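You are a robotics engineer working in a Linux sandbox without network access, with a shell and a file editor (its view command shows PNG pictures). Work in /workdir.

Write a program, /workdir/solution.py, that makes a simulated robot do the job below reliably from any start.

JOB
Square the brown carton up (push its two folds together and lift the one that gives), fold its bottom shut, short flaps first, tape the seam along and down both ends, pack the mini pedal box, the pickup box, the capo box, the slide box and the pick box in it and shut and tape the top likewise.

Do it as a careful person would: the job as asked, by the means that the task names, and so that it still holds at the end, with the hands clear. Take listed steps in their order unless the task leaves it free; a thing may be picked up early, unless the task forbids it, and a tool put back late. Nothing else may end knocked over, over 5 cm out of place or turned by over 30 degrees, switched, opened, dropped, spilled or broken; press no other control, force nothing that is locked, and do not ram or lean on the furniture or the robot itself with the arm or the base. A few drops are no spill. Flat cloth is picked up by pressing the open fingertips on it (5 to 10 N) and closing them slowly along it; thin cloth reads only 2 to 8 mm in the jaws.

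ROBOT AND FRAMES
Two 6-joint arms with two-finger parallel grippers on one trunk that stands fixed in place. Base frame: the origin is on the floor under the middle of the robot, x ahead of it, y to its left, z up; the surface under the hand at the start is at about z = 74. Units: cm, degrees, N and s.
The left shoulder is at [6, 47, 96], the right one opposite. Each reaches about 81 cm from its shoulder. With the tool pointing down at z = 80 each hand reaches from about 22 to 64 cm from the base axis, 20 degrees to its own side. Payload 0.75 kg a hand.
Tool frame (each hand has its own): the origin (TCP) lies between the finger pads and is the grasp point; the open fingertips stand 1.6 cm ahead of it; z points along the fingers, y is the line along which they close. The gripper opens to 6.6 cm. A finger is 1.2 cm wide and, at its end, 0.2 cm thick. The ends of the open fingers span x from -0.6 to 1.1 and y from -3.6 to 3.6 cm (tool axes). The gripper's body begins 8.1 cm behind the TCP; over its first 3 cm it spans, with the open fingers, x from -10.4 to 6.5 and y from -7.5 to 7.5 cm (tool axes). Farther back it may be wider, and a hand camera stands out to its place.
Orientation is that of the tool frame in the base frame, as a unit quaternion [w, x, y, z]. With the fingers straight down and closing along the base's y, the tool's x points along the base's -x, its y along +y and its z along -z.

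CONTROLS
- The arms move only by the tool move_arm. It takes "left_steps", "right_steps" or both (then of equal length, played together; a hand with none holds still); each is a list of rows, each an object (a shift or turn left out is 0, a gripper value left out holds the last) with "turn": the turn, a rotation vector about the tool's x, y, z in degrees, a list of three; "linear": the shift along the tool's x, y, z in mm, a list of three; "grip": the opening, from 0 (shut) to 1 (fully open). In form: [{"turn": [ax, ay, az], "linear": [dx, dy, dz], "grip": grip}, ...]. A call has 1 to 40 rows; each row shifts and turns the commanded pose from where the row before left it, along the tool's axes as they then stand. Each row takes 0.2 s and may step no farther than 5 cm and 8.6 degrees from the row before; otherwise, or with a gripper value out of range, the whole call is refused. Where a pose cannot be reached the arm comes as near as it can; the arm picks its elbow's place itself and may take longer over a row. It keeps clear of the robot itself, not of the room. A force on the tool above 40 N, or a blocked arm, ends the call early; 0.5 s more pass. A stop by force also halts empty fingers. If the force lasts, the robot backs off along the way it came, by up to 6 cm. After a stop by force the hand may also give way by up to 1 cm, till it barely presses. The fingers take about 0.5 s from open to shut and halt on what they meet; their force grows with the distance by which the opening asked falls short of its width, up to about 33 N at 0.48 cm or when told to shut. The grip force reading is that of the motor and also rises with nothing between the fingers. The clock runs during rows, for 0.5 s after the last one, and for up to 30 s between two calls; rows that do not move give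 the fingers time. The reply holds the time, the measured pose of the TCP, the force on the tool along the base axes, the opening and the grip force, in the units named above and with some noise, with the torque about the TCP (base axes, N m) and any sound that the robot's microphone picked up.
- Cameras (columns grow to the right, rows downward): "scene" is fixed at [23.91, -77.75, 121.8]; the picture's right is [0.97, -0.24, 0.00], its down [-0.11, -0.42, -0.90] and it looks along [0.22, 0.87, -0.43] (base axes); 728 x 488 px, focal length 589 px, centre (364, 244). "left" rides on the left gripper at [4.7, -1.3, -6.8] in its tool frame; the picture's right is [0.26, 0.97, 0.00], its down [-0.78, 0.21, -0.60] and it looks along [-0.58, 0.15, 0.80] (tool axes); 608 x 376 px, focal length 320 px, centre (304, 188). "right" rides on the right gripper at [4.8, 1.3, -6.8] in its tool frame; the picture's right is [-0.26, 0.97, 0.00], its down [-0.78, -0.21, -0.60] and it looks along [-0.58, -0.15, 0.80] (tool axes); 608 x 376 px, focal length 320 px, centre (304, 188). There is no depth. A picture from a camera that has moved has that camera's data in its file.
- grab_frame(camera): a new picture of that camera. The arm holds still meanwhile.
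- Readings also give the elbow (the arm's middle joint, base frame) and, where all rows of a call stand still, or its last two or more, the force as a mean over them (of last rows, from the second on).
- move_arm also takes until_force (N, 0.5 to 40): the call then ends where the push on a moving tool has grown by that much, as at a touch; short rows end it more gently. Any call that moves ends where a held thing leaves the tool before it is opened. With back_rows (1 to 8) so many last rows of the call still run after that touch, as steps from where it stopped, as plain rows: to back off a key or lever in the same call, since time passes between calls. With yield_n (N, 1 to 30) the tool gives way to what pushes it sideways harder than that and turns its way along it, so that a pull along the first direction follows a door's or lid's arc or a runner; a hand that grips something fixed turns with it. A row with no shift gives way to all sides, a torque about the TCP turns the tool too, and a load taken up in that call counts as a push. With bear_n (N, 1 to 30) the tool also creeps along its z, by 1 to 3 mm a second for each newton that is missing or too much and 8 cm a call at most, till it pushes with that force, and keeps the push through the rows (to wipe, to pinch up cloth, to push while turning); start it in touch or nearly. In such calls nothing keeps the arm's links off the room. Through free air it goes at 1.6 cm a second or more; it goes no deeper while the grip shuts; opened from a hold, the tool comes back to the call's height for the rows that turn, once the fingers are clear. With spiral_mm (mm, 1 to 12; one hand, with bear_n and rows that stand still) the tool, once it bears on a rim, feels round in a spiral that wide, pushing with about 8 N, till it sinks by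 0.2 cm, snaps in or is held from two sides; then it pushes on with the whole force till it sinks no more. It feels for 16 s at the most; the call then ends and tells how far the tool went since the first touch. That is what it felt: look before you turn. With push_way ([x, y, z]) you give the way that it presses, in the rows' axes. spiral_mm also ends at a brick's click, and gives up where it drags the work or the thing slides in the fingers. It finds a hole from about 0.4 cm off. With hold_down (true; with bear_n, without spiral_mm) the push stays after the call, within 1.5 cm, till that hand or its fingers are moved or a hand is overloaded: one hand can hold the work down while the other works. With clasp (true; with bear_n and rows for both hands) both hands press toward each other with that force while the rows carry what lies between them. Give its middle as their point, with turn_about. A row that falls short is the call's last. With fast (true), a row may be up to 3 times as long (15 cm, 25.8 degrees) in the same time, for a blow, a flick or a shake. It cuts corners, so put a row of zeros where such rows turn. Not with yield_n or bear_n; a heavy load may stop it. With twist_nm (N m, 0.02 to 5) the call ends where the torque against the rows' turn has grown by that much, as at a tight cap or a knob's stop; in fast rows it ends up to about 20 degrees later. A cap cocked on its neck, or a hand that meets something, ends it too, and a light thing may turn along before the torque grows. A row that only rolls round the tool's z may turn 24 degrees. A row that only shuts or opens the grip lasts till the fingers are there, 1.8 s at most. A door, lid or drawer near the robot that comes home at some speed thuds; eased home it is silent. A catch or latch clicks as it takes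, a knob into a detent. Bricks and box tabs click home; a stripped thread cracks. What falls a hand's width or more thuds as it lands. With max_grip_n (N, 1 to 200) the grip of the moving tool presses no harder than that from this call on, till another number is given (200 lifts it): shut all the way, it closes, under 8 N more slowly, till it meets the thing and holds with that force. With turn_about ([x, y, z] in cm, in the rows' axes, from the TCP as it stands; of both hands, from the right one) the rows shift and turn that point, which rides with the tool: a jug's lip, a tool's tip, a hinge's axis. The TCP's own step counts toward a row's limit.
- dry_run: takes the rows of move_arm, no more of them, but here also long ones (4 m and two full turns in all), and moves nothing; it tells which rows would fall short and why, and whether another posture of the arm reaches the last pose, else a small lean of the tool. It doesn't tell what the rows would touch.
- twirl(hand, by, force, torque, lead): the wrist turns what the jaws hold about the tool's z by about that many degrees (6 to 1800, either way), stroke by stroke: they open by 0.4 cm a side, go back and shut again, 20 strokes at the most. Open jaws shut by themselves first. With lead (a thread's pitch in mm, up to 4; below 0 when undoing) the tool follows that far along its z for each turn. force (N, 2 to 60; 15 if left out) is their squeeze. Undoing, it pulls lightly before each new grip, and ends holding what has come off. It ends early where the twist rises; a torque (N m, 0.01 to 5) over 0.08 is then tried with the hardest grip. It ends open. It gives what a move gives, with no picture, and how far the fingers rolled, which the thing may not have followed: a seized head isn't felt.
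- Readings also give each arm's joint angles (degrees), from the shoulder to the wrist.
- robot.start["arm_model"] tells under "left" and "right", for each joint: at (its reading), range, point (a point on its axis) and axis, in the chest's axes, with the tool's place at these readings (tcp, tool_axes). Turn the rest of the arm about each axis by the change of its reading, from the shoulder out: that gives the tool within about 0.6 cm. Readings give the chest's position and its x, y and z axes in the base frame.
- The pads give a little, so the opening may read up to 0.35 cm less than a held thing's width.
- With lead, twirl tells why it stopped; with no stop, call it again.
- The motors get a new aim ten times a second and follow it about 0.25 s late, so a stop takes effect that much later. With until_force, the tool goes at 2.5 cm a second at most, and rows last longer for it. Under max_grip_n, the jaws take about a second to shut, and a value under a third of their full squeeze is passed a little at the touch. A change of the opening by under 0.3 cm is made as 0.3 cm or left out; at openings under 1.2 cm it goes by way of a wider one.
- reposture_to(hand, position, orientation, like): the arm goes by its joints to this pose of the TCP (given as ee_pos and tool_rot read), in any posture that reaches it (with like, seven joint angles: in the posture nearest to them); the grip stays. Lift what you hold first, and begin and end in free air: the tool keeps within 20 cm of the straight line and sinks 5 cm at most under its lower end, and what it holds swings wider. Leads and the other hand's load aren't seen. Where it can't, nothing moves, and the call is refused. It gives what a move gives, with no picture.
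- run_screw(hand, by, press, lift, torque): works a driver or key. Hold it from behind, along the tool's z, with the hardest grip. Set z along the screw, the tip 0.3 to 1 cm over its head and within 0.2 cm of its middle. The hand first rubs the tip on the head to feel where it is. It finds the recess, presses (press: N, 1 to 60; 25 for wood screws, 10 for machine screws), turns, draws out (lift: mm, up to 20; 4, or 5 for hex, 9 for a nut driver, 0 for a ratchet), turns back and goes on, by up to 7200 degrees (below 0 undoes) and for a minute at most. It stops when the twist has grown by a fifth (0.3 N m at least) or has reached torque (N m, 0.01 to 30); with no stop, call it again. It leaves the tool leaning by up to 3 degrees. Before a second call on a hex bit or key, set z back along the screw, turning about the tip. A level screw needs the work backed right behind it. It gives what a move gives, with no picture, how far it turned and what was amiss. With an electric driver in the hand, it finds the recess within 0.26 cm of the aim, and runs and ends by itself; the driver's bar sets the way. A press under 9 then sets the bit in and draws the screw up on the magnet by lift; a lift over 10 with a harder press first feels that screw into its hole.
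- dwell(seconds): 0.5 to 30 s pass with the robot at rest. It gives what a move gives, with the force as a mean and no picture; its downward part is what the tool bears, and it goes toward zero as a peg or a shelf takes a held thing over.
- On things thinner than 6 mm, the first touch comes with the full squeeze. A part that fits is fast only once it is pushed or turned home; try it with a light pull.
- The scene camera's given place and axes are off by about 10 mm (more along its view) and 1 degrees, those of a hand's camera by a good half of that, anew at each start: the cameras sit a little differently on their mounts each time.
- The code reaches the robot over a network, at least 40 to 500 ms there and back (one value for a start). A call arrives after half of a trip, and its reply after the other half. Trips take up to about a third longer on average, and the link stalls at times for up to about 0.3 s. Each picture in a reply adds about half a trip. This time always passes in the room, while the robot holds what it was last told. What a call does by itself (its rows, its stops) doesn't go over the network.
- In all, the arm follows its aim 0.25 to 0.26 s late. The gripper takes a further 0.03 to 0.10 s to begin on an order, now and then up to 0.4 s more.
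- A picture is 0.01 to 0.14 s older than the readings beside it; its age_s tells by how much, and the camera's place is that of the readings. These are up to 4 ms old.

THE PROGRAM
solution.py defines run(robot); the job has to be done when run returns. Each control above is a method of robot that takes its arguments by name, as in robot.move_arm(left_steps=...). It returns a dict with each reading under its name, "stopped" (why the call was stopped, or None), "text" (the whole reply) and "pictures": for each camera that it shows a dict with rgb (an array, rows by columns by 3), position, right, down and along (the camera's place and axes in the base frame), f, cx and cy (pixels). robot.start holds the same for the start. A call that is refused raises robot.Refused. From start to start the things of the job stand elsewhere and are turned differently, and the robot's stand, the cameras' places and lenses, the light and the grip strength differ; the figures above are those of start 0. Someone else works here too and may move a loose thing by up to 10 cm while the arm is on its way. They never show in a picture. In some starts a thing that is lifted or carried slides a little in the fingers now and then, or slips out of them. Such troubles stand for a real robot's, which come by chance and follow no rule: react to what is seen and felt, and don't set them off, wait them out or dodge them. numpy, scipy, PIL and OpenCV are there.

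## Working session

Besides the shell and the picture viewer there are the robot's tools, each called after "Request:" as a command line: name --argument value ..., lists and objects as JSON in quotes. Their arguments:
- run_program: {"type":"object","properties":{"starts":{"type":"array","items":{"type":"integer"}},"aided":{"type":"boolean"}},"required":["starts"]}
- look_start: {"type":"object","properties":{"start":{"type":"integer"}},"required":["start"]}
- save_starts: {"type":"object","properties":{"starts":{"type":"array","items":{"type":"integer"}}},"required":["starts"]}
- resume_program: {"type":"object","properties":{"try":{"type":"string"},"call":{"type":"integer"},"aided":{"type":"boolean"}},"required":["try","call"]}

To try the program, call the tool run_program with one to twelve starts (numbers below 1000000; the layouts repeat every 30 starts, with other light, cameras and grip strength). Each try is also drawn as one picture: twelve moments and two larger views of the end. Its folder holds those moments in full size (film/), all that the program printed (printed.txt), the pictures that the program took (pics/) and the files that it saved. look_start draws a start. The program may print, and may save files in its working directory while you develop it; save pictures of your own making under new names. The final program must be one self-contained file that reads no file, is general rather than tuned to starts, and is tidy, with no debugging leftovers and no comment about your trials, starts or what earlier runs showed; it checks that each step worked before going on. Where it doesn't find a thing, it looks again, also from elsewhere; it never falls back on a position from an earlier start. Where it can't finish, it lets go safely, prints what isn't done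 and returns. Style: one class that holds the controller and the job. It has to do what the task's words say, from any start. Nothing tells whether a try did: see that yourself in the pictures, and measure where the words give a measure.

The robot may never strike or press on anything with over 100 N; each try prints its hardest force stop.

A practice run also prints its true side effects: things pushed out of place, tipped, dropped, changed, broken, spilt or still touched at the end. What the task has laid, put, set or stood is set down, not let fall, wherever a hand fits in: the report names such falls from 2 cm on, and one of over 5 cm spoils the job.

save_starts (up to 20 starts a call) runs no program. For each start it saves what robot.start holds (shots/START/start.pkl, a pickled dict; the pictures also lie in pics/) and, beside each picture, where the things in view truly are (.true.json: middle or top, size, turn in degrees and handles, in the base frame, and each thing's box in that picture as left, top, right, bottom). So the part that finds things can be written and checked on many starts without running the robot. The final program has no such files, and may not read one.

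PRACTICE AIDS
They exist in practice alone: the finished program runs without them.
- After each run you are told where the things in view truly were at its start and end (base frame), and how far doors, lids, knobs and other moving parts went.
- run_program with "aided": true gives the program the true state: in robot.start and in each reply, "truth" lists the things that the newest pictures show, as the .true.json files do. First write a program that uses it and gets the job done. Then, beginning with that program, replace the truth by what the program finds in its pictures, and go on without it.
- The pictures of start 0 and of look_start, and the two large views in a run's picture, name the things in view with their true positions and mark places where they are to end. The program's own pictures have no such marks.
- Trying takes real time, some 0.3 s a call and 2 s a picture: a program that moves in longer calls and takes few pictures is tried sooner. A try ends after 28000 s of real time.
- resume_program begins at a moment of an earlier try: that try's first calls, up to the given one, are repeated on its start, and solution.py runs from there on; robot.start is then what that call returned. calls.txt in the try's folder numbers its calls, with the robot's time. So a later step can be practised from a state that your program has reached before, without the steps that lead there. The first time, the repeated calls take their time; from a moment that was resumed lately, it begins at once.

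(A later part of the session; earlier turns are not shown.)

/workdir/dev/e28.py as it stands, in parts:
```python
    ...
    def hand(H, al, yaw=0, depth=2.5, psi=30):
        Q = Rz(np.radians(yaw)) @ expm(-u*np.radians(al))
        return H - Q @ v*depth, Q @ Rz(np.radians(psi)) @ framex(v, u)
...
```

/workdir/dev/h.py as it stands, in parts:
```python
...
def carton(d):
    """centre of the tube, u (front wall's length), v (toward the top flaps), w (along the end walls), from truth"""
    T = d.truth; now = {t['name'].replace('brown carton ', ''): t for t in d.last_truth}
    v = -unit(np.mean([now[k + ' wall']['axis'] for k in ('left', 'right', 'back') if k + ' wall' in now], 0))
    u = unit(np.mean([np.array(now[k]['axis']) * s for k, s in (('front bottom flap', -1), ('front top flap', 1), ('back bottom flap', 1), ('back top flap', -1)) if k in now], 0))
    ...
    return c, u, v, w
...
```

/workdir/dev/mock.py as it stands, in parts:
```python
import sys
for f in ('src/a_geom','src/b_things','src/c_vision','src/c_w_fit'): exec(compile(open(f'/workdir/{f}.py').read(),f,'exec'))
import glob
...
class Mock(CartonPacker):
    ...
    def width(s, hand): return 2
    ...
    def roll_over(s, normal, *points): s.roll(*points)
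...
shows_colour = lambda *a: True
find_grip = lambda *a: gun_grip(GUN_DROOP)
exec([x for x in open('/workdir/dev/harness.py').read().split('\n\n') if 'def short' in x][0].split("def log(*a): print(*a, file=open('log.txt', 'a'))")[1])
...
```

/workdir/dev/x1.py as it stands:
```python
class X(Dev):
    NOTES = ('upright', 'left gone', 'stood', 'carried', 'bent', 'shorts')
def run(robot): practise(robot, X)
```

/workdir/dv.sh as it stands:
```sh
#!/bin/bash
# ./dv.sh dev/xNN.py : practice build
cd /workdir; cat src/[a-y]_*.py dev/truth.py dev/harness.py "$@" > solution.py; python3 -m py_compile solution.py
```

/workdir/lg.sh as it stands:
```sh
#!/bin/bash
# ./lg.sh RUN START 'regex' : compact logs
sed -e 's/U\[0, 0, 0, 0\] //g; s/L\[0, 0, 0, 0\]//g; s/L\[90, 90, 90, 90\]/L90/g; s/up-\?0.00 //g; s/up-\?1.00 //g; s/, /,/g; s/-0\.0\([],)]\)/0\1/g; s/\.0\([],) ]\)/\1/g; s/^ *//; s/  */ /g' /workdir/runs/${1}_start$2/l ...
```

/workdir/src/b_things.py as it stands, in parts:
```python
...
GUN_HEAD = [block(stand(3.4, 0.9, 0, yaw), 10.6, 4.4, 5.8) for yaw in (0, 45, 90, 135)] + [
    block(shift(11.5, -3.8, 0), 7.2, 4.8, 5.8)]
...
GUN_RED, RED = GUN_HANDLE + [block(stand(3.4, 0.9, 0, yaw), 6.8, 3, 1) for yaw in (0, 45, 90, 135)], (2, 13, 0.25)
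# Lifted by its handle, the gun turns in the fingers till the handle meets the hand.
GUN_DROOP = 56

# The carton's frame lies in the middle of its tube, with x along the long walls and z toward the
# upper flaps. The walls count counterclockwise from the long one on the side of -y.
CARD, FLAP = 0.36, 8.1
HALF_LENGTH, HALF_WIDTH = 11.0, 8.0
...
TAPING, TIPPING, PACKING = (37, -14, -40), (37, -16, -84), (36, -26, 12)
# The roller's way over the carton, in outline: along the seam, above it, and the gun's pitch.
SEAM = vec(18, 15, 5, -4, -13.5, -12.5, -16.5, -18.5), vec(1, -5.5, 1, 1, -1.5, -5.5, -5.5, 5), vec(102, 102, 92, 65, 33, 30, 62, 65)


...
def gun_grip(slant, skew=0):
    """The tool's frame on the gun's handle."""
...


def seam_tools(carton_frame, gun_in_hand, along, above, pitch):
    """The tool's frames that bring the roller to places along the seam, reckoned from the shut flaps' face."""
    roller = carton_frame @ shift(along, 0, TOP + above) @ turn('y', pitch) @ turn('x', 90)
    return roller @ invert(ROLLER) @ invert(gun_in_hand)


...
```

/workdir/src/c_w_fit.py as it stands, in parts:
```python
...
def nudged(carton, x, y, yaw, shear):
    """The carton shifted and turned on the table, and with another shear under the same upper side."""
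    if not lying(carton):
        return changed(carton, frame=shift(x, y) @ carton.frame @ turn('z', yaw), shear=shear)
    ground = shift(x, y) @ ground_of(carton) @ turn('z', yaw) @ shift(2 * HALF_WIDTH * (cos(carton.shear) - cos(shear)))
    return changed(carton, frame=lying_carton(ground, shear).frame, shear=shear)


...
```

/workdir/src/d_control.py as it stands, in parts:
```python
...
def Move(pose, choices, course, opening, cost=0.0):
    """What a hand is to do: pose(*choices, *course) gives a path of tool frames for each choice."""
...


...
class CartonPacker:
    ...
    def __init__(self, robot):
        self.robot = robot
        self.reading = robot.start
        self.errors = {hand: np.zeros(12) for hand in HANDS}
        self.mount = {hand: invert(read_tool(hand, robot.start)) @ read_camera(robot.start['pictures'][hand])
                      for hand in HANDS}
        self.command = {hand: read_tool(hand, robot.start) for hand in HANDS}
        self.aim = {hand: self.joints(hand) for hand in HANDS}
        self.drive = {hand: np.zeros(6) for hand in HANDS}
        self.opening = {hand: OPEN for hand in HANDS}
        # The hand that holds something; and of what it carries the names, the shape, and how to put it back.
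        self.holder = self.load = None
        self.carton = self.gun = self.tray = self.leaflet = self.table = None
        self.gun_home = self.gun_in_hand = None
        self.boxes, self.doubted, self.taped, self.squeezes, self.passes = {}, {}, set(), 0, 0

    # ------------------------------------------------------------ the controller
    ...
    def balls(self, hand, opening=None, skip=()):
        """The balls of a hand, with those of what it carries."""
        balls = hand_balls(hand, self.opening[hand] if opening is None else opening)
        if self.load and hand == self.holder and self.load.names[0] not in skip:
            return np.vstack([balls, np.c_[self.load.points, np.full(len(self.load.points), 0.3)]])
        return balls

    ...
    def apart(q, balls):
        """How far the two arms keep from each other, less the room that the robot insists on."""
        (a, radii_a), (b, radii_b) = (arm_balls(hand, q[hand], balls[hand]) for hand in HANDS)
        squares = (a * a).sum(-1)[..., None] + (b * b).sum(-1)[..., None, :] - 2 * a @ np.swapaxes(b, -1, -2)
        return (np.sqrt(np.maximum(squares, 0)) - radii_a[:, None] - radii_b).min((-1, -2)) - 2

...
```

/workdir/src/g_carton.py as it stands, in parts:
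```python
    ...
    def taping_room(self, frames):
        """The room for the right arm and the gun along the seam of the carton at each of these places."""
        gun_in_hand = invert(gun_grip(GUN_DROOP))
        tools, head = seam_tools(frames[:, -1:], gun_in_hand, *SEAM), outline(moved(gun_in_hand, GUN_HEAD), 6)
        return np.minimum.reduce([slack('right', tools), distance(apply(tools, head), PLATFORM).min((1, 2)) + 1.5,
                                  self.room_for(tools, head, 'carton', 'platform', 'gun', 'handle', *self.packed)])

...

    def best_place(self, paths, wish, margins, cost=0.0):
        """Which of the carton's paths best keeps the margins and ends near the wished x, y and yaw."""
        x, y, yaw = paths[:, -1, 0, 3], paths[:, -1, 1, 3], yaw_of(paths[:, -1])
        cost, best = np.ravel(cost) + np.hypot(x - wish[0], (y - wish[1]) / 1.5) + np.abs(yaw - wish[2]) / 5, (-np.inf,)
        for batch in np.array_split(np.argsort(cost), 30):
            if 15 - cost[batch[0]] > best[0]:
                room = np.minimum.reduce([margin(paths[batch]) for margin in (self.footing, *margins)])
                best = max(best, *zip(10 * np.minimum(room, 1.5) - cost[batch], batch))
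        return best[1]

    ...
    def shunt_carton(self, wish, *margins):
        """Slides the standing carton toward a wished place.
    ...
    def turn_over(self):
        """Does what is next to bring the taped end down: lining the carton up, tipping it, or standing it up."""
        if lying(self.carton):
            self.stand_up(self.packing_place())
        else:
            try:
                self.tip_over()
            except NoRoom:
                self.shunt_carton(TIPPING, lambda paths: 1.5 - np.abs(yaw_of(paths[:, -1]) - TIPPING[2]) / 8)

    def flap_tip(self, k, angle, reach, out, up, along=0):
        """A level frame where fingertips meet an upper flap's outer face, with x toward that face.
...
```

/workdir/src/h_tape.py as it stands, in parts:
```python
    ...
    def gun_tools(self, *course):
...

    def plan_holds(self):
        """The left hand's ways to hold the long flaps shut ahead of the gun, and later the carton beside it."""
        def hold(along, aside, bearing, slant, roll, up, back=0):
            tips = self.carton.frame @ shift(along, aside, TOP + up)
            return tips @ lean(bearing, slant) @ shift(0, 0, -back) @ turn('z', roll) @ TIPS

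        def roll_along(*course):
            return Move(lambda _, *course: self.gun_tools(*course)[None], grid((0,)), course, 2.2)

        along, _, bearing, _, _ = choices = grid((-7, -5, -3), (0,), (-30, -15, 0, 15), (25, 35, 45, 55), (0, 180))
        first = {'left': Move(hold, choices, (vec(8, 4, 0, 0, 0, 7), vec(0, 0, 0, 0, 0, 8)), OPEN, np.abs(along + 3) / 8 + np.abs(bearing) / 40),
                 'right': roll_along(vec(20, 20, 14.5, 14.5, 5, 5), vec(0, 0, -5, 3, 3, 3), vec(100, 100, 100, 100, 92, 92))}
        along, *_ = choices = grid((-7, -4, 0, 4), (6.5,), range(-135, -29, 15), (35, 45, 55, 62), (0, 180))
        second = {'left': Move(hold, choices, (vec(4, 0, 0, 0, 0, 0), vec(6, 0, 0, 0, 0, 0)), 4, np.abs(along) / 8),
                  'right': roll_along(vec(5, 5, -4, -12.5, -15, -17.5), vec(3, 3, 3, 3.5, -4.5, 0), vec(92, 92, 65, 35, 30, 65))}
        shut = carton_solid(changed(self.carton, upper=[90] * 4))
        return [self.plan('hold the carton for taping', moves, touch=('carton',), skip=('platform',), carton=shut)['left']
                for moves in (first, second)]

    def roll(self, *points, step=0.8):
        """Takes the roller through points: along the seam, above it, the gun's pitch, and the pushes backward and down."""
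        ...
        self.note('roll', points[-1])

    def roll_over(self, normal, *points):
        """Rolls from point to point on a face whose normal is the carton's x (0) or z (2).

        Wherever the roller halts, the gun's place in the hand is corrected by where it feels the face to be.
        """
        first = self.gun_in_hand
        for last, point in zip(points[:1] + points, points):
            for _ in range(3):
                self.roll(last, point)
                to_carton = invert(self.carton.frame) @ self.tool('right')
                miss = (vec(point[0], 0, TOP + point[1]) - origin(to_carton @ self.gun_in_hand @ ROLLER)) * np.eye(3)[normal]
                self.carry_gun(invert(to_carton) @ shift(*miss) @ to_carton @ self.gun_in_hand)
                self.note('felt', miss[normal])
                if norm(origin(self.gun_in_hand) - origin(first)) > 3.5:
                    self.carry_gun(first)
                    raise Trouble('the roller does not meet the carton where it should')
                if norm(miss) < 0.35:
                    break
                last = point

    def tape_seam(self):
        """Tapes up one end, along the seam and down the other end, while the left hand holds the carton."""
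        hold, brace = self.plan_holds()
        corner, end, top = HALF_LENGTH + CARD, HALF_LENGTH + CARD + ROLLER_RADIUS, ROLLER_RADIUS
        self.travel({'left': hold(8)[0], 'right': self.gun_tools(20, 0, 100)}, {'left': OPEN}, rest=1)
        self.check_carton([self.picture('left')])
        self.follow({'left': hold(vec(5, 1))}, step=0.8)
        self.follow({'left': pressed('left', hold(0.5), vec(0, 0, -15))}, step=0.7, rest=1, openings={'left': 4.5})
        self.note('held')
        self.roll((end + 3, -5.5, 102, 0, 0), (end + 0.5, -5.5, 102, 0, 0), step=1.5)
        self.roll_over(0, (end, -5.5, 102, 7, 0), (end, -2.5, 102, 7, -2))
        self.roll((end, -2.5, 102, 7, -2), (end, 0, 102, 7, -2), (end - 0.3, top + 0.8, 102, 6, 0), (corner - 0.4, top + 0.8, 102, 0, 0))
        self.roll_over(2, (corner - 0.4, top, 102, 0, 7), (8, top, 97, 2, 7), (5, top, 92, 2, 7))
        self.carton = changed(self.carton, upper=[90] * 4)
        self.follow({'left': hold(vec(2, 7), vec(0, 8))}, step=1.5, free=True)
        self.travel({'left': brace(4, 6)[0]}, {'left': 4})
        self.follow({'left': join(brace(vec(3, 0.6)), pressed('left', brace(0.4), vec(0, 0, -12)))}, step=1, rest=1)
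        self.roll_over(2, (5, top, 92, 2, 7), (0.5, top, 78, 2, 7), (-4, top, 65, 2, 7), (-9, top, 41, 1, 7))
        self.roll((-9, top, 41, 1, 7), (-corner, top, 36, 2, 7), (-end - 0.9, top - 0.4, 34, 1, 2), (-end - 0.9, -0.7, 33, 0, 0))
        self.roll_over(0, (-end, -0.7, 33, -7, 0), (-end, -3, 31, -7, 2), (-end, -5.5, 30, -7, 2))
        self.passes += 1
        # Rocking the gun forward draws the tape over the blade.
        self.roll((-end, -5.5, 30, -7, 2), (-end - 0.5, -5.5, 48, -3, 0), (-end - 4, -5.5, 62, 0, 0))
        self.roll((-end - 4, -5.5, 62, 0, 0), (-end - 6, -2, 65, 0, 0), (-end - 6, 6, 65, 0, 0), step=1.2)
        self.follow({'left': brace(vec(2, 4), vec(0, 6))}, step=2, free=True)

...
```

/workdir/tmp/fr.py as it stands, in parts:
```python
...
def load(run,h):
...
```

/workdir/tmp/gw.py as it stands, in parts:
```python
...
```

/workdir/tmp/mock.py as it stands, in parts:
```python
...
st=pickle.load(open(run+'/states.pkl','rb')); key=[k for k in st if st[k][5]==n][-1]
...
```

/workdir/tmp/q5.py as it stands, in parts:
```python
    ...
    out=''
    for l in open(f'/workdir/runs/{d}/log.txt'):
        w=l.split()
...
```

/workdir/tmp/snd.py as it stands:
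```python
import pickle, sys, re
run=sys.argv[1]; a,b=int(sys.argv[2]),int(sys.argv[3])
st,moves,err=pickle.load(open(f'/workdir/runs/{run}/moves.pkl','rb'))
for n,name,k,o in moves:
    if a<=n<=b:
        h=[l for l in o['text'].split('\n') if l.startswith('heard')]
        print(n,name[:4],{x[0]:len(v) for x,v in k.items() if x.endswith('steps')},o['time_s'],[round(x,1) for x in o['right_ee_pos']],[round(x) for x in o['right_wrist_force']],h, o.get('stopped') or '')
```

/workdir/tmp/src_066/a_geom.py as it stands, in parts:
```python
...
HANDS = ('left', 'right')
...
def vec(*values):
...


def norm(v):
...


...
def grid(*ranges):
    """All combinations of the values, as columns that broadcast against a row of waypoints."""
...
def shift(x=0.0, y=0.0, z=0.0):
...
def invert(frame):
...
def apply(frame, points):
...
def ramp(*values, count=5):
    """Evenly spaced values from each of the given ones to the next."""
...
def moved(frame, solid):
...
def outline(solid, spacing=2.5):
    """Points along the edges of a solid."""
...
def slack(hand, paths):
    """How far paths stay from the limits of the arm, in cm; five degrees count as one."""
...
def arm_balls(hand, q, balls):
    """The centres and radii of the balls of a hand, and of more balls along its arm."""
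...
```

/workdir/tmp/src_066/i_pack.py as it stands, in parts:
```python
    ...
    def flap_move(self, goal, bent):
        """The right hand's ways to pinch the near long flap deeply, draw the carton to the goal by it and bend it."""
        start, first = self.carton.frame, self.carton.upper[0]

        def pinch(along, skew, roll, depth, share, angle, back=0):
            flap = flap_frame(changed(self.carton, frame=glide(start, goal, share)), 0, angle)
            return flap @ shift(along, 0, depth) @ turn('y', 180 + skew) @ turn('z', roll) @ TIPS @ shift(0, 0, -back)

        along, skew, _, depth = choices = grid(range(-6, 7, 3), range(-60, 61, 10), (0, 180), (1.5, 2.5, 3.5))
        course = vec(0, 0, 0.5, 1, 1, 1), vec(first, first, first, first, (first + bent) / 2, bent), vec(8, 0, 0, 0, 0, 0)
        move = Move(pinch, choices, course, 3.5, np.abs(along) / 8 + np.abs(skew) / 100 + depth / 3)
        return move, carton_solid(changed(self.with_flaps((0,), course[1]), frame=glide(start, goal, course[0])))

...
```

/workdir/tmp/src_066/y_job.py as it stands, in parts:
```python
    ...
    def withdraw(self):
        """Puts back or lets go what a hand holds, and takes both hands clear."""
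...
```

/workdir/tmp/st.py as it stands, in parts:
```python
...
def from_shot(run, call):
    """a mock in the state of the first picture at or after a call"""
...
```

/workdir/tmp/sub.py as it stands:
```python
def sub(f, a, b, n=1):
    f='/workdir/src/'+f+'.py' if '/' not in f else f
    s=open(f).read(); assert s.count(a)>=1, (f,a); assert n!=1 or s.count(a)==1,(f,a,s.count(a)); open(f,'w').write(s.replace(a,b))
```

```bash
cd /workdir
cp -r src tmp/src_067 && python3 - <<'EOF'
exec(open('tmp/sub.py').read())
sub('b_things', """# Lifted by its handle, the gun turns in the fingers till the handle meets the hand.
GUN_DROOP = 56
""", """# Lifted by its handle, the gun turns in the fingers till the handle meets the hand.
GUN_DROOP = 56
# At this opening the gun is prying the fingers apart, and more push would only twist it.
PRIED = 2.305
""")
sub('b_things', """SEAM = vec(18, 15, 5, -4, -13.5, -12.5, -16.5, -18.5), vec(1, -5.5, 1, 1, -1.5, -5.5, -5.5, 5), vec(102, 102, 92, 65, 33, 30, 62, 65)
""", """SEAM = np.array([(20, 0, 100), (14.5, -5.5, 102), (12, 2.5, 102), (3, 1.2, 92), (-5, 1.2, 65), (-12.5, 1.2, 36), (-15.3, -2.3, 33),
                 (-12.2, -7.4, 30), (-17, -7, 62), (-19.3, 4.7, 65)])
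""")
sub('b_things', """def seam_tools(""", """# How the gun comes to sit in the fingers once it is lifted.
USUAL_GRIP = shift(-0.6, -0.15, -0.55) @ gun_grip(GUN_DROOP - 1.5)


def seam_tools(""")
sub('g_carton', """        gun_in_hand = invert(gun_grip(GUN_DROOP))
        tools, head = seam_tools(frames[:, -1:], gun_in_hand, *SEAM), outline(moved(gun_in_hand, GUN_HEAD), 6)
        return np.minimum.reduce([slack('right', tools), """, """        gun_in_hand = invert(USUAL_GRIP)
        tools, head = seam_tools(frames[:, -1:], gun_in_hand, *SEAM.T), outline(moved(gun_in_hand, GUN_HEAD), 6)
        return np.minimum.reduce([slack('right', tools) - 0.5, """)
sub('h_tape', """        def roll_along(*course):
            return Move(lambda _, *course: self.gun_tools(*course)[None], grid((0,)), course, 2.2)
""", """        def roll_along(*stations):
            return Move(lambda _, *course: self.gun_tools(*course)[None], grid((0,)), SEAM[list(stations)].T, 2.2)
""")
sub('h_tape', """roll_along(vec(20, 20, 14.5, 14.5, 5, 5), vec(0, 0, -5, 3, 3, 3), vec(100, 100, 100, 100, 92, 92))}""", """roll_along(0, 0, 1, 2, 3, 3)}""")
sub('h_tape', """(vec(4, 0, 0, 0, 0, 0), vec(6, 0, 0, 0, 0, 0)), 4, np.abs(along) / 8),
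                  'right': roll_along(vec(5, 5, -4, -12.5, -15, -17.5), vec(3, 3, 3, 3.5, -4.5, 0), vec(92, 92, 65, 35, 30, 65))}""",
"""(np.r_[4, [0] * 7], np.r_[6, [0] * 7]), 4, np.abs(along) / 8),
                  'right': roll_along(3, 3, 4, 5, 6, 7, 8, 9)}""")
sub('h_tape', """                self.roll(last, point)
                to_carton""", """                self.roll(last, point)
                if self.width('right') > PRIED:
                    break
                to_carton""")
sub('h_tape', """(end - 0.3, top + 0.8, 102, 6, 0), (corner - 0.4, top + 0.8, 102, 0, 0))""", """(end - 0.3, top + 1.3, 102, 5, 0), (corner - 0.6, top + 1.3, 102, 0, 0))""")
sub('h_tape', """self.roll_over(2, (corner - 0.4, top, 102, 0, 7),""", """self.roll_over(2, (corner - 0.6, top, 102, 0, 7),""")
sub('i_pack', """        course = vec(0, 0, 0.5, 1, 1, 1), vec(first, first, first, first, (first + bent) / 2, bent), vec(8, 0, 0, 0, 0, 0)
""", """        course = np.r_[0, ramp(0, 1), 1, 1, 1], np.r_[[first] * 6, ramp(first, bent, count=3)], np.r_[8, [0] * 9]
""")
sub('y_job', """        except NoRoom:
            self.withdraw()
            self.shunt_carton(TAPING, self.taping_room, self.handiness)
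""", """        except NoRoom as trouble:
            print(f'Moving the carton, as {trouble}.')
            self.withdraw()
            self.cramped.append(self.carton.frame)
            self.shunt_carton(TAPING, self.taping_room, self.handiness, self.homing_room, self.novelty)
""")
sub('g_carton', """    def best_place(""", """    def novelty(self, frames):
        \"\"\"How far the carton, at each of these places, is from where it has proved too cramped.\"\"\"
        ends = vec(-1, 1)[:, None] * vec(HALF_LENGTH, 0, 0)
        return np.min([norm(apply(frames[:, -1], ends) - apply(frame, ends)).max(-1) / 2 for frame in self.cramped], 0)

    def best_place(""")
sub('d_control', """        self.boxes, self.doubted, self.taped, self.squeezes, self.passes = {}, {}, set(), 0, 0
""", """        self.boxes, self.doubted, self.cramped, self.taped, self.squeezes, self.passes = {}, {}, [], set(), 0, 0
""")
EOF
sed -i 's/^find_grip = lambda \*a: gun_grip(GUN_DROOP)/find_grip = lambda *a: USUAL_GRIP/; s/and not r.startswith(.tape.))\]/and r.count("tape") < 9)]/' dev/mock.py
(OMP_NUM_THREADS=1 python3 dev/mock.py $(seq 0 14) > tmp/m1.txt & OMP_NUM_THREADS=1 python3 dev/mock.py $(seq 15 29) > tmp/m2.txt; wait); cat tmp/m1.txt tmp/m2.txt | cut -c1-220
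```

```text
Moving the carton, as there is no room to hold the carton for taping.
Moving the carton, as there is no room to hold the carton for taping.
0 ok turnx4 895s cpu19
Moving the carton, as there is no room to hold the carton for taping.
Moving the carton, as there is no room to hold the carton for taping.
1 ok turnx4 869s cpu18
Moving the carton, as there is no room to hold the carton for taping.
Moving the carton, as there is no room to hold the carton for taping.
2 ok turnx4 860s cpu19
Moving the carton, as there is no room to hold the carton for taping.
Moving the carton, as there is no room to hold the carton for taping.
3 ok turnx4 864s cpu19
Moving the carton, as there is no room to hold the carton for taping.
Moving the carton, as there is no room to hold the carton for taping.
4 ok turnx4 882s cpu20
Moving the carton, as there is no room to hold the carton for taping.
Moving the carton, as there is no room to hold the carton for taping.
5 ok turnx4 896s cpu20
Moving the carton, as there is no room to hold the carton for taping.
Moving the carton, as there is no room to hold the carton for taping.
6 ok turnx4 891s cpu19
Moving the carton, as there is no room to hold the carton for taping.
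Moving the carton, as there is no room to hold the carton for taping.
7 ok turnx4 890s cpu20
Moving the carton, as there is no room to hold the carton for taping.
Moving the carton, as there is no room to hold the carton for taping.
8 ok turnx4 922s cpu20
Moving the carton, as there is no room to hold the carton for taping.
Moving the carton, as there is no room to hold the carton for taping.
9 ok turnx4 904s cpu20
Moving the carton, as there is no room to hold the carton for taping.
Moving the carton, as there is no room to hold the carton for taping.
10 ok turnx4 882s cpu19
Moving the carton, as there is no room to hold the carton for taping.
Moving the carton, as there is no room to hold the carton for taping.
11 ok turnx4 869s cpu19
Moving the carton, as there is no room to hold the carton for taping.
Moving the carton, as there is no room to hold the carton for taping.
12 ok turnx4 874s cpu19
Moving the carton, as there is no room to hold the carton for taping.
Moving the carton, as there is no room to hold the carton for taping.
13 ok turnx4 916s cpu20
Moving the carton, as there is no room to hold the carton for taping.
Moving the carton, as there is no room to hold the carton for taping.
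14 ok turnx4 857s cpu19
Moving the carton, as there is no room to hold the carton for taping.
Moving the carton, as there is no room to hold the carton for taping.
15 ok turnx4 905s cpu19
Moving the carton, as there is no room to hold the carton for taping.
Moving the carton, as there is no room to hold the carton for taping.
16 ok turnx4 923s cpu21
Moving the carton, as there is no room to hold the carton for taping.
Moving the carton, as there is no room to hold the carton for taping.
17 ok turnx4 896s cpu19
Moving the carton, as there is no room to hold the carton for taping.
Moving the carton, as there is no room to hold the carton for taping.
18 ok 808s cpu22 turn:0.1
Moving the carton, as there is no room to hold the carton for taping.
Moving the carton, as there is no room to hold the carton for taping.
19 ok turnx4 874s cpu19
Moving the carton, as there is no room to hold the carton for taping.
Moving the carton, as there is no room to hold the carton for taping.
20 ok turnx4 920s cpu20
Moving the carton, as there is no room to hold the carton for taping.
Moving the carton, as there is no room to hold the carton for taping.
21 ok turnx4 921s cpu20
Moving the carton, as there is no room to hold the carton for taping.
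Moving the carton, as there is no room to hold the carton for taping.
22 ok turnx4 854s cpu19
Moving the carton, as there is no room to hold the carton for taping.
Moving the carton, as there is no room to hold the carton for taping.
23 ok turnx4 842s cpu22
Moving the carton, as there is no room to hold the carton for taping.
Moving the carton, as there is no room to hold the carton for taping.
24 ok turnx4 883s cpu20 pick:0.2
Moving the carton, as there is no room to hold the carton for taping.
Moving the carton, as there is no room to hold the carton for taping.
25 ok turnx4 920s cpu20
Moving the carton, as there is no room to hold the carton for taping.
Moving the carton, as there is no room to hold the carton for taping.
26 ok turnx4 925s cpu19
Moving the carton, as there is no room to hold the carton for taping.
Moving the carton, as there is no room to hold the carton for taping.
27 ok turnx4 878s cpu19
Moving the carton, as there is no room to hold the carton for taping.
Moving the carton, as there is no room to hold the carton for taping.
28 ok 826s cpu16 turn:0.2
Moving the carton, as there is no room to hold the carton for taping.
Moving the carton, as there is no room to hold the carton for taping.
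29 ok turnx4 898s cpu19
```

```bash
cd /workdir && OMP_NUM_THREADS=1 python3 dev/mock.py -v f=tape u=tape 0 16 | cut -c1-900
```

```text
Moving the carton, as there is no room to hold the carton for taping.
0 ok 261s cpu5 tape:1.6[[8,-10]] tape:2.0[[44,-30,103,0,10]] tape:-0.3[[-3,0,0,45,0],[0]] {r:carton@4b168=-0.3} tape:2.0[[8,-15]] tape:2.0[[180,25,25,0],[0,45,62,0]]
Moving the carton, as there is no room to hold the carton for taping.
16 ok 285s cpu5 tape:2.0[[0,0]] tape:2.0[[44,-30,103,0,10]] tape:-0.3[[-3,0,0,45,0],[0]] {r:carton@4b168=-0.3} tape:2.0[[0,0]] tape:2.0[[180,25,25,0],[0,25,35,0]]
```

```bash
cd /workdir && python3 - <<'EOF'
exec(open('tmp/sub.py').read())
sub('b_things', """(14.5, -5.5, 102), (12, 2.5, 102), (3, 1.2, 92), (-5, 1.2, 65), (-12.5, 1.2, 36), (-15.3, -2.3, 33),
                 (-12.2, -7.4, 30),""", """(14.5, -5.5, 102), (12, 3, 102), (3, 3, 92), (-5, 3, 65), (-12.5, 3.5, 36), (-15.5, -2.3, 33),
                 (-14.5, -7.4, 30),""")
EOF
OMP_NUM_THREADS=1 python3 dev/mock.py -v f=tape 0 16 | tr ' ' '\n' | grep -E "^tape|^[lr]:|^\{|apart" | tr '\n' ' '
```

```text
tape:1.6[[8,-10]] tape:2.0[[44,-30,103,0,10]] tape:1.5[[-3,0,0,45,0],[0]] tape:0.1[[-4,6.5,-75,55,0],[0]] {r:carton@5b169=0.1 apart@2=0.6} tape:2.0[[8,-15]] tape:2.0[[180,25,25,0],[0,45,62,0]] {l:platform@1b34=-3.3 l:slack@7[-63,26,122,-176,56,-167]=-0.4 r:slack@0[11,66,42,72,127,-145]=-1.1} {l:slack@1[-68,41,114,178,65,-134]=-0.9 l:platform@1b54=-0.8} {r:slack@1[60,82,11,-42,61,-94]=-20.6 r:carton@4b42=-2.3} {r:slack@1[62,83,11,-43,63,-90]=-10.3 r:carton@4b52=-2.3} {r:slack@2[70,75,11,-43,73,-92]=-16.2 r:carton@4b42=-2.0} {r:slack@2[68,73,11,-30,75,-96]=-7.2 r:carton@4b52=-1.8} {r:slack@1[55,83,11,-39,56,-99]=-13.6 r:carton@1b61=-2.8} tape2:1.6[[8,-10]] tape2:2.0[[38,-30,103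,0,10]] tape2:1.5[[-5,0,0,35,0],[0]] tape2:0.1[[-4,6.5,-75,45,180],[0]] {r:carton@5b168=0.1 apart@2=0.6} tape2:2.0[[8,-15]] tape2:1.9[[180,45,55,0],[0,55,35,0]] tape:2.0[[0,0]] tape:2.0[[44,-30,103,0,10]] tape:1.5[[-3,0,0,45,0],[0]] tape:0.1[[-4,6.5,-75,55,0],[0]] {r:carton@5b169=0.1 apart@2=0.6} tape:2.0[[0,0]] tape:2.0[[180,25,25,0],[0,25,35,0]] {l:platform@1b34=-4.4 l:slack@7[-64,26,122,-176,56,-167]=-0.4 r:leaflet@1b54=-1.1 r:slack@0[9,55,66,64,122,-144]=0.0} {l:slack@1[-66,41,114,-177,65,179]=-0.8 l:platform@1b54=-0.2} {r:slack@2[65,74,11,-30,75,-95]=-14.1 r:carton@4b53=-3.5 r:slide apart@0=-1.5} {r:slack@2[69,73,11,-32,79,-91]=-4.4 r:carton@4b53=-3.7} {r:slack@2[72,71,11,-16,82,-94]=-12.4 r:carton@4b44=-0.7 r:platform@1b48=-0.4} {r:slack@2[71,70,11,-8,83,-94]=-3.1 r:carton@4b47=-1.5 r:platform@1b48=-0.0} {r:slack@1[63,83,11,-44,65,92]=-5.6 r:carton@4b51=-1.2} tape2:2.0[[0,0]] tape2:2.0[[38,-30,103,0,10]] tape2:1.2[[-5,0,0,25,180],[0]] tape2:0.1[[-4,6.5,-75,45,0],[0]] {r:carton@5b170=0.1 apart@2=0.6} tape2:2.0[[0,0]] tape2:1.7[[180,62,55,0],[0,35,45,0]] 
```

```bash
cd /workdir && python3 - <<'EOF'
exec(open('tmp/sub.py').read())
sub('b_things', """(-14.5, -7.4, 30),""", """(-15.2, -7.4, 30),""")
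sub('g_carton', """slack('right', tools) - 0.5, """, """slack('right', tools), """)
EOF
cat > tmp/m.sh <<'EOF'
#!/bin/bash
cd /workdir; (OMP_NUM_THREADS=1 python3 dev/mock.py "$@" $(seq 0 14) > tmp/m1.txt & OMP_NUM_THREADS=1 python3 dev/mock.py "$@" $(seq 15 29) > tmp/m2.txt; wait); cat tmp/m1.txt tmp/m2.txt > tmp/m.txt
EOF
chmod +x tmp/m.sh; tmp/m.sh -v; python3 - <<'EOF'
import re
for l in open('/workdir/tmp/m.txt'):
    if not l[0].isdigit(): print(l.strip()); continue
    head=l.split(' cpu')[0]
    P=re.findall(r' (\(\d[^)]*\))',l)
    T=[re.findall(r'%s:(-?\d+\.\d)'%k,l) for k in (' tape',' tape2',' long',' long2',' short',' short2',' tow')]
    print(head, P[2] if len(P)>2 else '', P[-1], *[min(map(float,t)) if t else None for t in T])
EOF
```

```text
Moving the carton, as there is no room to hold the carton for taping.
0 ok turnx4 971s (38.0,-14.0,87.1,-40) (39.0,-14.0,79.2,-45) 0.6 0.1 1.0 1.0 1.0 0.9 1.1
Moving the carton, as there is no room to hold the carton for taping.
1 ok turnx4 964s (38.0,-14.0,87.1,-40) (39.0,-14.0,79.2,-45) 0.6 0.1 1.0 1.0 1.0 0.9 1.1
Moving the carton, as there is no room to hold the carton for taping.
2 ok turnx4 935s (37.0,-14.0,87.1,-40) (39.0,-14.0,79.2,-45) 0.8 0.1 1.0 1.0 1.0 0.9 1.1
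Moving the carton, as there is no room to hold the carton for taping.
3 ok turnx4 942s (37.0,-14.0,87.1,-40) (39.0,-14.0,79.2,-45) 0.8 0.1 1.0 1.0 1.0 0.9 1.1
Moving the carton, as there is no room to hold the carton for taping.
4 ok turnx4 957s (37.0,-14.0,87.1,-40) (39.0,-14.0,79.2,-45) 0.8 0.1 1.0 1.0 1.0 0.9 1.1
Moving the carton, as there is no room to hold the carton for taping.
5 ok turnx4 953s (37.0,-14.0,87.1,-40) (39.0,-14.0,79.2,-45) 0.8 0.1 1.0 1.0 1.0 0.9 1.1
Moving the carton, as there is no room to hold the carton for taping.
6 ok turnx4 928s (37.0,-14.0,87.1,-40) (39.0,-14.0,79.2,-45) 0.8 0.1 1.0 1.0 1.0 0.9 1.1
Moving the carton, as there is no room to hold the carton for taping.
7 ok turnx4 948s (37.0,-14.0,87.1,-40) (39.0,-14.0,79.2,-45) 0.8 0.1 1.0 1.0 1.0 0.9 1.1
Moving the carton, as there is no room to hold the carton for taping.
8 ok turnx4 955s (36.0,-14.0,87.1,-40) (37.0,-15.5,79.2,-50) 0.8 0.1 1.0 0.9 1.0 0.9 0.9
Moving the carton, as there is no room to hold the carton for taping.
9 ok turnx4 960s (37.0,-14.0,87.1,-40) (39.0,-14.0,79.2,-45) 0.8 0.1 1.0 1.0 1.0 0.9 1.1
Moving the carton, as there is no room to hold the carton for taping.
10 ok turnx4 938s (37.0,-14.0,87.1,-40) (39.0,-14.0,79.2,-45) 0.8 0.1 1.0 1.0 1.0 0.9 1.1
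Moving the carton, as there is no room to hold the carton for taping.
11 ok turnx4 946s (37.0,-14.0,87.1,-40) (39.0,-14.0,79.2,-45) 0.8 0.1 1.0 1.0 1.0 0.9 1.1
12 ok turnx4 930s (37.0,-14.0,87.1,-35) (37.0,-14.0,79.2,-40) 0.8 0.6 1.0 1.0 1.0 0.9 0.9
Moving the carton, as there is no room to hold the carton for taping.
13 ok turnx4 964s (36.0,-14.0,87.1,-40) (37.0,-15.5,79.2,-50) 0.8 0.1 1.0 0.9 1.0 0.9 0.9
Moving the carton, as there is no room to hold the carton for taping.
14 ok turnx4 934s (37.0,-14.0,87.1,-40) (39.0,-14.0,79.2,-45) 0.8 0.1 1.0 1.0 1.0 0.9 1.1
Moving the carton, as there is no room to hold the carton for taping.
15 ok turnx4 964s (37.0,-14.0,87.1,-40) (39.0,-14.0,79.2,-45) 0.8 0.1 1.0 1.0 1.0 0.9 1.1
16 ok turnx4 982s (35.0,-15.5,87.1,-45) (36.0,-14.0,79.2,-45) 0.6 0.3 1.0 1.0 1.0 1.0 0.9
Moving the carton, as there is no room to hold the carton for taping.
17 ok turnx4 953s (37.0,-14.0,87.1,-40) (39.0,-14.0,79.2,-45) 0.8 0.1 1.0 1.0 1.0 0.9 1.1
Moving the carton, as there is no room to hold the carton for taping.
18 ok turnx4 860s (35.0,-18.5,87.1,-40) (34.0,-18.5,79.2,-55) 0.7 0.1 1.0 1.0 0.7 0.9 0.5
Moving the carton, as there is no room to hold the carton for taping.
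19 ok turnx4 952s (37.0,-14.0,87.1,-40) (39.0,-14.0,79.2,-45) 0.8 0.1 1.0 1.0 1.0 0.9 1.1
Moving the carton, as there is no room to hold the carton for taping.
20 ok turnx4 974s (38.0,-14.0,87.1,-40) (39.0,-14.0,79.2,-45) 0.6 0.1 1.0 1.0 1.0 0.9 1.1
21 ok turnx4 981s (35.0,-15.5,87.1,-45) (36.0,-14.0,79.2,-45) 0.6 0.6 1.0 1.0 1.0 1.0 0.9
Moving the carton, as there is no room to hold the carton for taping.
22 ok turnx4 909s (37.0,-14.0,87.1,-40) (39.0,-14.0,79.2,-45) 0.8 0.1 1.0 1.0 1.0 0.9 1.1
Moving the carton, as there is no room to hold the carton for taping.
Moving the carton, as there is no room to hold the carton for taping.
23 ok turnx4 861s (35.8,-16.4,87.1,-68) (35.0,-15.5,79.2,-50) 0.1 0.1 1.0 0.9 1.1 0.9 0.6
Moving the carton, as there is no room to hold the carton for taping.
24 ok turnx4 939s (37.0,-14.0,87.1,-40) (39.0,-14.0,79.2,-45) 0.8 0.1 1.0 1.0 1.0 0.9 1.1
Moving the carton, as there is no room to hold the carton for taping.
25 ok turnx4 956s (37.0,-14.0,87.1,-40) (39.0,-14.0,79.2,-45) 0.8 0.1 1.0 1.0 1.0 0.9 1.1
Moving the carton, as there is no room to hold the carton for taping.
26 ok turnx4 964s (37.0,-14.0,87.1,-40) (39.0,-14.0,79.2,-45) 0.8 0.1 1.0 1.0 1.0 0.9 1.1
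Moving the carton, as there is no room to hold the carton for taping.
27 ok turnx4 956s (37.0,-14.0,87.1,-40) (39.0,-14.0,79.2,-45) 0.8 0.1 1.0 1.0 1.0 0.9 1.1
Moving the carton, as there is no room to hold the carton for taping.
28 ok turnx4 906s (37.0,-14.0,87.1,-35) (39.0,-14.0,79.2,-45) 0.8 0.1 1.0 1.0 1.0 0.9 1.1
Moving the carton, as there is no room to hold the carton for taping.
29 ok turnx4 957s (37.0,-14.0,87.1,-40) (39.0,-14.0,79.2,-45) 0.8 0.1 1.0 1.0 1.0 0.9 1.1
```

```bash
cd /workdir && OMP_NUM_THREADS=1 python3 dev/mock.py -v f=tow 2 23 | cut -c1-1000
```

```text
Moving the carton, as there is no room to hold the carton for taping.
2 ok turnx4 935s cpu18 tow:1.1[[-6,20,0,2.5]] (39.0,-14.0,79.2,-45) short2:0.9[[3,0,8,18,90],[1,0,3,18,90]] long2:1.0[[2,-4,40,44,0],[0,-4,-20,32,180]] tape2:2.0[[16,0]] tape2:2.0[[38,-30,103,0,10]] tape2:1.5[[-5,0,0,35,0],[0]] tape2:0.1[[-4,6.5,-60,45,0],[0]] {r:carton@5b170=0.8 apart@2=0.1} tape2:2.0[[16,0]] tape2:2.0[[180,55,55,0],[0,35,45,0]] home:2.0[[0,0,180]]
Moving the carton, as there is no room to hold the carton for taping.
Moving the carton, as there is no room to hold the carton for taping.
23 ok turnx4 861s cpu22 tow:0.6[[3,10,0,2.5]] (35.0,-15.5,79.2,-50) short2:0.9[[3,0,8,18,-90],[1,0,3,18,90]] long2:0.9[[2,-4,40,44,0],[0,-4,0,22,180]] tape2:2.0[[0,0]] tape2:2.0[[38,-30,103,0,10]] tape2:1.5[[-5,0,0,25,180],[0]] tape2:0.1[[-4,6.5,-60,45,0],[0]] {r:carton@5b168=0.8 apart@2=0.1} tape2:1.9[[0,0]] tape2:1.8[[180,62,62,0],[0,35,35,0]]
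```

```bash
cd /workdir && python3 - <<'EOF'
exec(open('tmp/sub.py').read())
sub('d_control', """np.c_[self.load.points, np.full(len(self.load.points), 0.3)]""", """np.pad(self.load.points, ((0, 0), (0, 1)))""")
sub('d_control', '''"""The balls of a hand, with those of what it carries."""''', '''"""The balls of a hand, with the points of what it carries."""''')
sub('d_control', '''"""How far the two arms keep from each other, less the room that the robot insists on."""
        (a, radii_a), (b, radii_b) = (arm_balls(hand, q[hand], balls[hand]) for hand in HANDS)
''', '''"""How far the two arms and their loads keep from each other, less the room that the robot insists on for each arm."""
        (a, radii_a), (b, radii_b) = (arm_balls(hand, q[hand], balls[hand]) for hand in HANDS)
        radii_a, radii_b = (radii + (radii > 0) for radii in (radii_a, radii_b))
''')
sub('d_control', """ - radii_a[:, None] - radii_b).min((-1, -2)) - 2""", """ - radii_a[:, None] - radii_b).min((-1, -2))""")
EOF
cat > tmp/ms.py <<'EOF'
import re
for l in open('/workdir/tmp/m.txt'):
    if not l[0].isdigit(): print(l.strip()); continue
    head=l.split(' cpu')[0]
    P=re.findall(r' (\(\d[^)]*\))',l)
    T=[re.findall(r'%s:(-?\d+\.\d)'%k,l) for k in (' tape',' tape2',' long',' long2',' short',' short2',' tow')]
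    print(head.replace('turnx4 ',''), *[p.replace('.0','').replace(',87.1','').replace(',79.2','') for p in (P[2],P[-1])], *[min(map(float,t)) if t else None for t in T], end=' | ')
EOF
tmp/m.sh -v; python3 tmp/ms.py
```

```text
0 ok 976s (38,-14,-40) (39,-14,-45) 1.1 0.9 1.0 1.0 1.0 0.9 1.1 | 1 ok 970s (38,-14,-40) (39,-14,-45) 1.1 0.9 1.0 1.0 1.0 0.9 1.1 | 2 ok 946s (37,-14,-40) (39,-14,-45) 1.1 0.9 1.0 1.0 1.0 0.9 1.1 | 3 ok 947s (37,-14,-40) (39,-14,-45) 1.1 0.9 1.0 1.0 1.0 0.9 1.1 | 4 ok 966s (37,-14,-40) (39,-14,-45) 1.1 0.9 1.0 1.0 1.0 0.9 1.1 | 5 ok 961s (37,-14,-40) (39,-14,-45) 1.1 0.9 1.0 1.0 1.0 0.9 1.1 | 6 ok 937s (37,-14,-40) (39,-14,-45) 1.1 0.9 1.0 1.0 1.0 0.9 1.1 | 7 ok 955s (37,-14,-40) (39,-14,-45) 1.1 0.9 1.0 1.0 1.0 0.9 1.1 | 8 ok 959s (36,-14,-40) (37,-15.5,-50) 1.1 0.9 1.0 0.9 1.0 0.9 0.9 | 9 ok 966s (37,-14,-40) (39,-14,-45) 1.1 0.9 1.0 1.0 1.0 0.9 1.1 | 10 ok 942s (37,-14,-40) (39,-14,-45) 1.1 0.9 1.0 1.0 1.0 0.9 1.1 | 11 ok 955s (37,-14,-40) (39,-14,-45) 1.1 0.9 1.0 1.0 1.0 0.9 1.1 | 12 ok 931s (37,-14,-35) (37,-14,-40) 1.1 1.1 1.0 1.0 1.0 0.9 0.9 | 13 ok 969s (36,-14,-40) (37,-15.5,-50) 1.1 0.9 1.0 0.9 1.0 0.9 0.9 | 14 ok 944s (37,-14,-40) (39,-14,-45) 1.1 0.9 1.0 1.0 1.0 0.9 1.1 | 15 ok 968s (37,-14,-40) (39,-14,-45) 1.1 0.9 1.0 1.0 1.0 0.9 1.1 | 16 ok 982s (35,-15.5,-45) (36,-14,-45) 0.9 0.6 1.0 1.0 1.0 1.0 0.9 | 17 ok 960s (37,-14,-40) (39,-14,-45) 1.1 0.9 1.0 1.0 1.0 0.9 1.1 | 18 ok 891s (35,-18.5,-40) (34,-18.5,-55) 0.9 1.0 1.0 1.0 0.7 0.9 0.5 | 19 ok 960s (37,-14,-40) (39,-14,-45) 1.1 0.9 1.0 1.0 1.0 0.9 1.1 | 20 ok 982s (38,-14,-40) (39,-14,-45) 1.1 0.9 1.0 1.0 1.0 0.9 1.1 | 21 ok 981s (35,-15.5,-45) (36,-14,-45) 0.9 1.1 1.0 1.0 1.0 1.0 0.9 | 22 ok 937s (37,-14,-40) (39,-14,-45) 1.1 0.9 1.0 1.0 1.0 0.9 1.1 | 23 ok 901s (35,-17,-78) (35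,-15.5,-50) 0.9 0.9 1.0 0.9 1.1 0.9 0.6 | 24 ok 943s (37,-14,-40) (39,-14,-45) 1.1 0.9 1.0 1.0 1.0 0.9 1.1 | 25 ok 964s (37,-14,-40) (39,-14,-45) 1.1 0.9 1.0 1.0 1.0 0.9 1.1 | 26 ok 967s (37,-14,-40) (39,-14,-45) 1.1 0.9 1.0 1.0 1.0 0.9 1.1 | 27 ok 965s (37,-14,-40) (39,-14,-45) 1.1 0.9 1.0 1.0 1.0 0.9 1.1 | 28 ok 916s (37,-14,-35) (39,-14,-45) 1.1 0.9 1.0 1.0 1.0 0.9 1.1 | 29 ok 964s (37,-14,-40) (39,-14,-45) 1.1 0.9 1.0 1.0 1.0 0.9 1.1 | 
```

```bash
cd /workdir && grep -H -B3 "slipped\|left the tool" runs/06[5-7]_*/log.txt | sed 's/runs\///; s/_start/ /; s/\/log.txt//; s/  */ /g; s/ e \[.*//' | cut -c1-170 | head -50
```

```text
066 42-157 tape felt -0.16
066 42-158 tape roll [-16.56, -5.5, 62.0, 0.0, 0.0]
066 42-159 tape roll [-18.56, 6.0, 65.0, 0.0, 0.0]
066 42: STOP 161 stopped in row 38 (right hand): the held thing left the tool; the commanded pose is now the measured one
066 42:161 tape WITHDRAW <run_path>.Trouble: what the right hand held has slipped out
--
066 44-273 slide box slide box (33.1,-0.5,75.6,-2) (-0.9,0.0,-0.0,0) t0 
066 44-276 slide close slide box (33.2,-0.3,75.6,-1) (-0.8,0.2,-0.0,1) t0 
066 44-278 slide gripped the slide box 3.12
066 44: STOP 279 stopped in row 5 (right hand): the held thing left the tool; the commanded pose is now the measured one
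066 44:279 slide WITHDRAW <run_path>.Trouble: what the right hand held has slipped out
--
067 72-387 pedal box mini pedal box (27.0,-4.9,76.2,91) (-0.3,-0.1,-0.0,-0) t0 
067 72-390 pedal close mini pedal box (27.1,-4.9,76.2,91) (-0.2,-0.1,-0.0,-0) t0 
067 72-392 pedal gripped the mini pedal box 5.16
067 72: STOP 393 stopped in row 5 (right hand): the held thing left the tool; the commanded pose is now the measured one
067 72:393 pedal WITHDRAW <run_path>.Trouble: what the right hand held has slipped out
--
067 72-443 capo box capo box (32.2,-7.3,75.2,150) (-0.3,-0.3,-0.0,0) t0 
067 72-446 capo close capo box (32.3,-7.2,75.2,150) (-0.2,-0.2,-0.0,-0) t0 
067 72-448 capo gripped the capo box 3.71
067 72: STOP 449 stopped in row 5 (right hand): the held thing left the tool; the commanded pose is now the measured one
067 72:449 capo WITHDRAW <run_path>.Trouble: what the right hand held has slipped out
--
067 78-105 long see (35.1,-18.0,87.1,-41) up1.00 sh88 U[53, 92, 53, 84] L[0, 0, 0, 0] like 0.32 TRUE (34.7,-18.4,87.1,-41) up1.00 sh89 U[53, 93, 54, 88] L[2, 0, 0, 0] 
067 78-108 tape gun (38.5,-66.7,76.9,0) (1.0,0.5,0.0,0) 
067 78-112 tape gripped the handle 2.18
067 78: STOP 113 stopped in row 9 (right hand): the held thing left the tool; the commanded pose is now the measured one
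067 78:114 tape WITHDRAW <run_path>.Trouble: what the right hand held has slipped out
```

```bash
cd /workdir && ./lg.sh 066 42 '^1(5[7-9]|[6-9][0-9]) |STOP' | cut -c1-170 | head -20; python3 tmp/snd.py 066_start42 157 166; ls runs/066_start42/film; cat runs/066_start42/printed.txt | cut -c1-200
```

```text
157 tape roll [-12.56,-5.5,30,-7,2] e [-0.1,-1.1,4.3] [-0.9,0.5,0.2] F [-2,3,21] [-6,6,3] 
157 tape felt -0.16 e [-0.1,-1.1,4.3] [-0.9,0.5,0.2] F [-2,3,21] [-6,6,3] 
158 tape roll [-16.56,-5.5,62,0,0] e [-0.1,-1.1,4.3] [-0.1,0.1,-0.3] F [-1,2,21] [-2,17,-2] 
159 tape roll [-18.56,6,65,0,0] e [-0.1,-1.1,4.3] [-0.3,0,-0.1] F [-2,2,21] [1,-18,-15] snap
STOP 161 stopped in row 38 (right hand): the held thing left the tool; the commanded pose is now the measured one
161 tape WITHDRAW <run_path>.Trouble: what the right hand held has slipped out
167 tape see (37.4,-13.7,87.1,-36) sh90 U[90,90,90,90] like 0.26 TRUE (37.7,-13.5,87.1,-36) sh90 U[90,94,90,94] L[0,0,2,0] thud
170 tape see (37.4,-13.6,87.1,-37) sh90 U[90,90,90,90] like 0.24 TRUE (37.7,-13.5,87.1,-36) sh90 U[90,94,90,94] L[0,0,2,0] 
170 tape cells ###############| e [-0.2,0,0.2] [0,0.1,0.1] F [1,-2,-5] [-18,0,-6] 
174 turn check [753 753 541 508] [2505 2505 2738 2358] [0 0 1 1] (-0.3,-0.1,0,-0) 
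176 turn clasped e [-0.8,-0.2,-0.3] [0.9,-0.9,-0.2] F [-12,22,-1] [29,3,-1] 
177 turn half e [-0.1,0.3,-0.6] [0.6,-0.6,-0.2] F [3,-8,-2] [16,-4,-5] 
178 turn carried e [0.9,0.5,-0.1] [0.3,-0.2,-0.2] F [-4,14,4] [-7,-7,4] (32.1,-14.3,87.3,-88) sh90 U[90,93,90,93] L[0,0,1,0] 
183 turn see (31.8,-14.4,87.1,-88) sh90 U[90,90,90,90] like 0.26 TRUE (32.2,-14.3,87.2,-88) sh90 U[90,93,90,93] L[0,0,1,0] 
186 turn check [542 542 418 369] [1664 1664 1831 1540] [0 0 1 1] (-0.4,-0.1,0,-0) 
188 turn clasped e [0.4,0.1,0.2] [0.2,-0.4,0.2] F [-8,21,5] [6,-11,0] 
189 turn half e [0.5,0.2,0.2] [0.3,-0.3,0.2] F [-6,17,5] [-6,-6,9] 
190 turn carried e [0.6,0.1,0.2] [0.4,-0.3,0.2] F [-4,16,5] [-5,-8,6] (32.6,-16.4,87.2,-88) sh90 U[90,92,90,92] 
195 turn see (32.2,-16.6,87.1,-88) sh90 U[90,90,90,90] like 0.26 TRUE (32.5,-16.4,87.1,-88) sh90 U[90,92,90,92] L[0,0,1,0] 
198 turn check [540 540 540 387] [1630 1630 1630 1462] [0 0 0 1] (-0.3,-0.1,0,0) 
157 move {'r': 7} 381.4 [15.1, 3.0, 97.7] [-6, 6, 3] [] 
158 move {'r': 16} 385.1 [18.4, 0.8, 103.8] [-2, 17, -2] [] 
159 move {'r': 16} 388.9 [17.5, 1.2, 115.9] [1, -18, -15] ['heard: snap'] 
160 move {'l': 7} 390.9 [17.4, 1.2, 115.9] [0, -14, -11] [] 
161 move {'r': 40} 399.8 [41.7, -66.3, 106.8] [-1, 0, -2] ['heard: thud'] stopped in row 38 (right hand): the held thing left the tool; the commanded pose is now the measured one
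162 move {'r': 4} 401.2 [41.7, -66.3, 106.8] [-1, 0, -2] [] 
163 move {'l': 4} 402.6 [41.7, -66.3, 106.8] [-2, 1, -2] [] 
164 move {'r': 24, 'l': 24} 408.0 [34.8, -37.9, 107.8] [11, 2, 4] [] 
165 move {'r': 13, 'l': 13} 411.4 [23.6, -22.6, 113.8] [-3, -4, -5] [] 
00_0s.png
01_27s.png
02_82s.png
03_127s.png
04_156s.png
05_195s.png
06_242s.png
07_300s.png
08_377s.png
09_494s.png
10_571s.png
11_666s.png
While trying to tape the bottom: what the right hand held has slipped out.
  tape ###############|
Giving up, as 9 tries to turn the carton over were in vain. Not done: turn the carton over; pack the pickup box; pack the slide box; pack the mini pedal box; pack the capo box; pack the pick box; rais
['turn:171'] end 666 s, real 710, cpu 95
```

```bash
cd /workdir && ./dv.sh dev/x1.py && df -h . | tail -1 && du -sh runs | cut -f1
```

```text
/dev/vda        252G  4.8G   77G   6% /
3.1G
```

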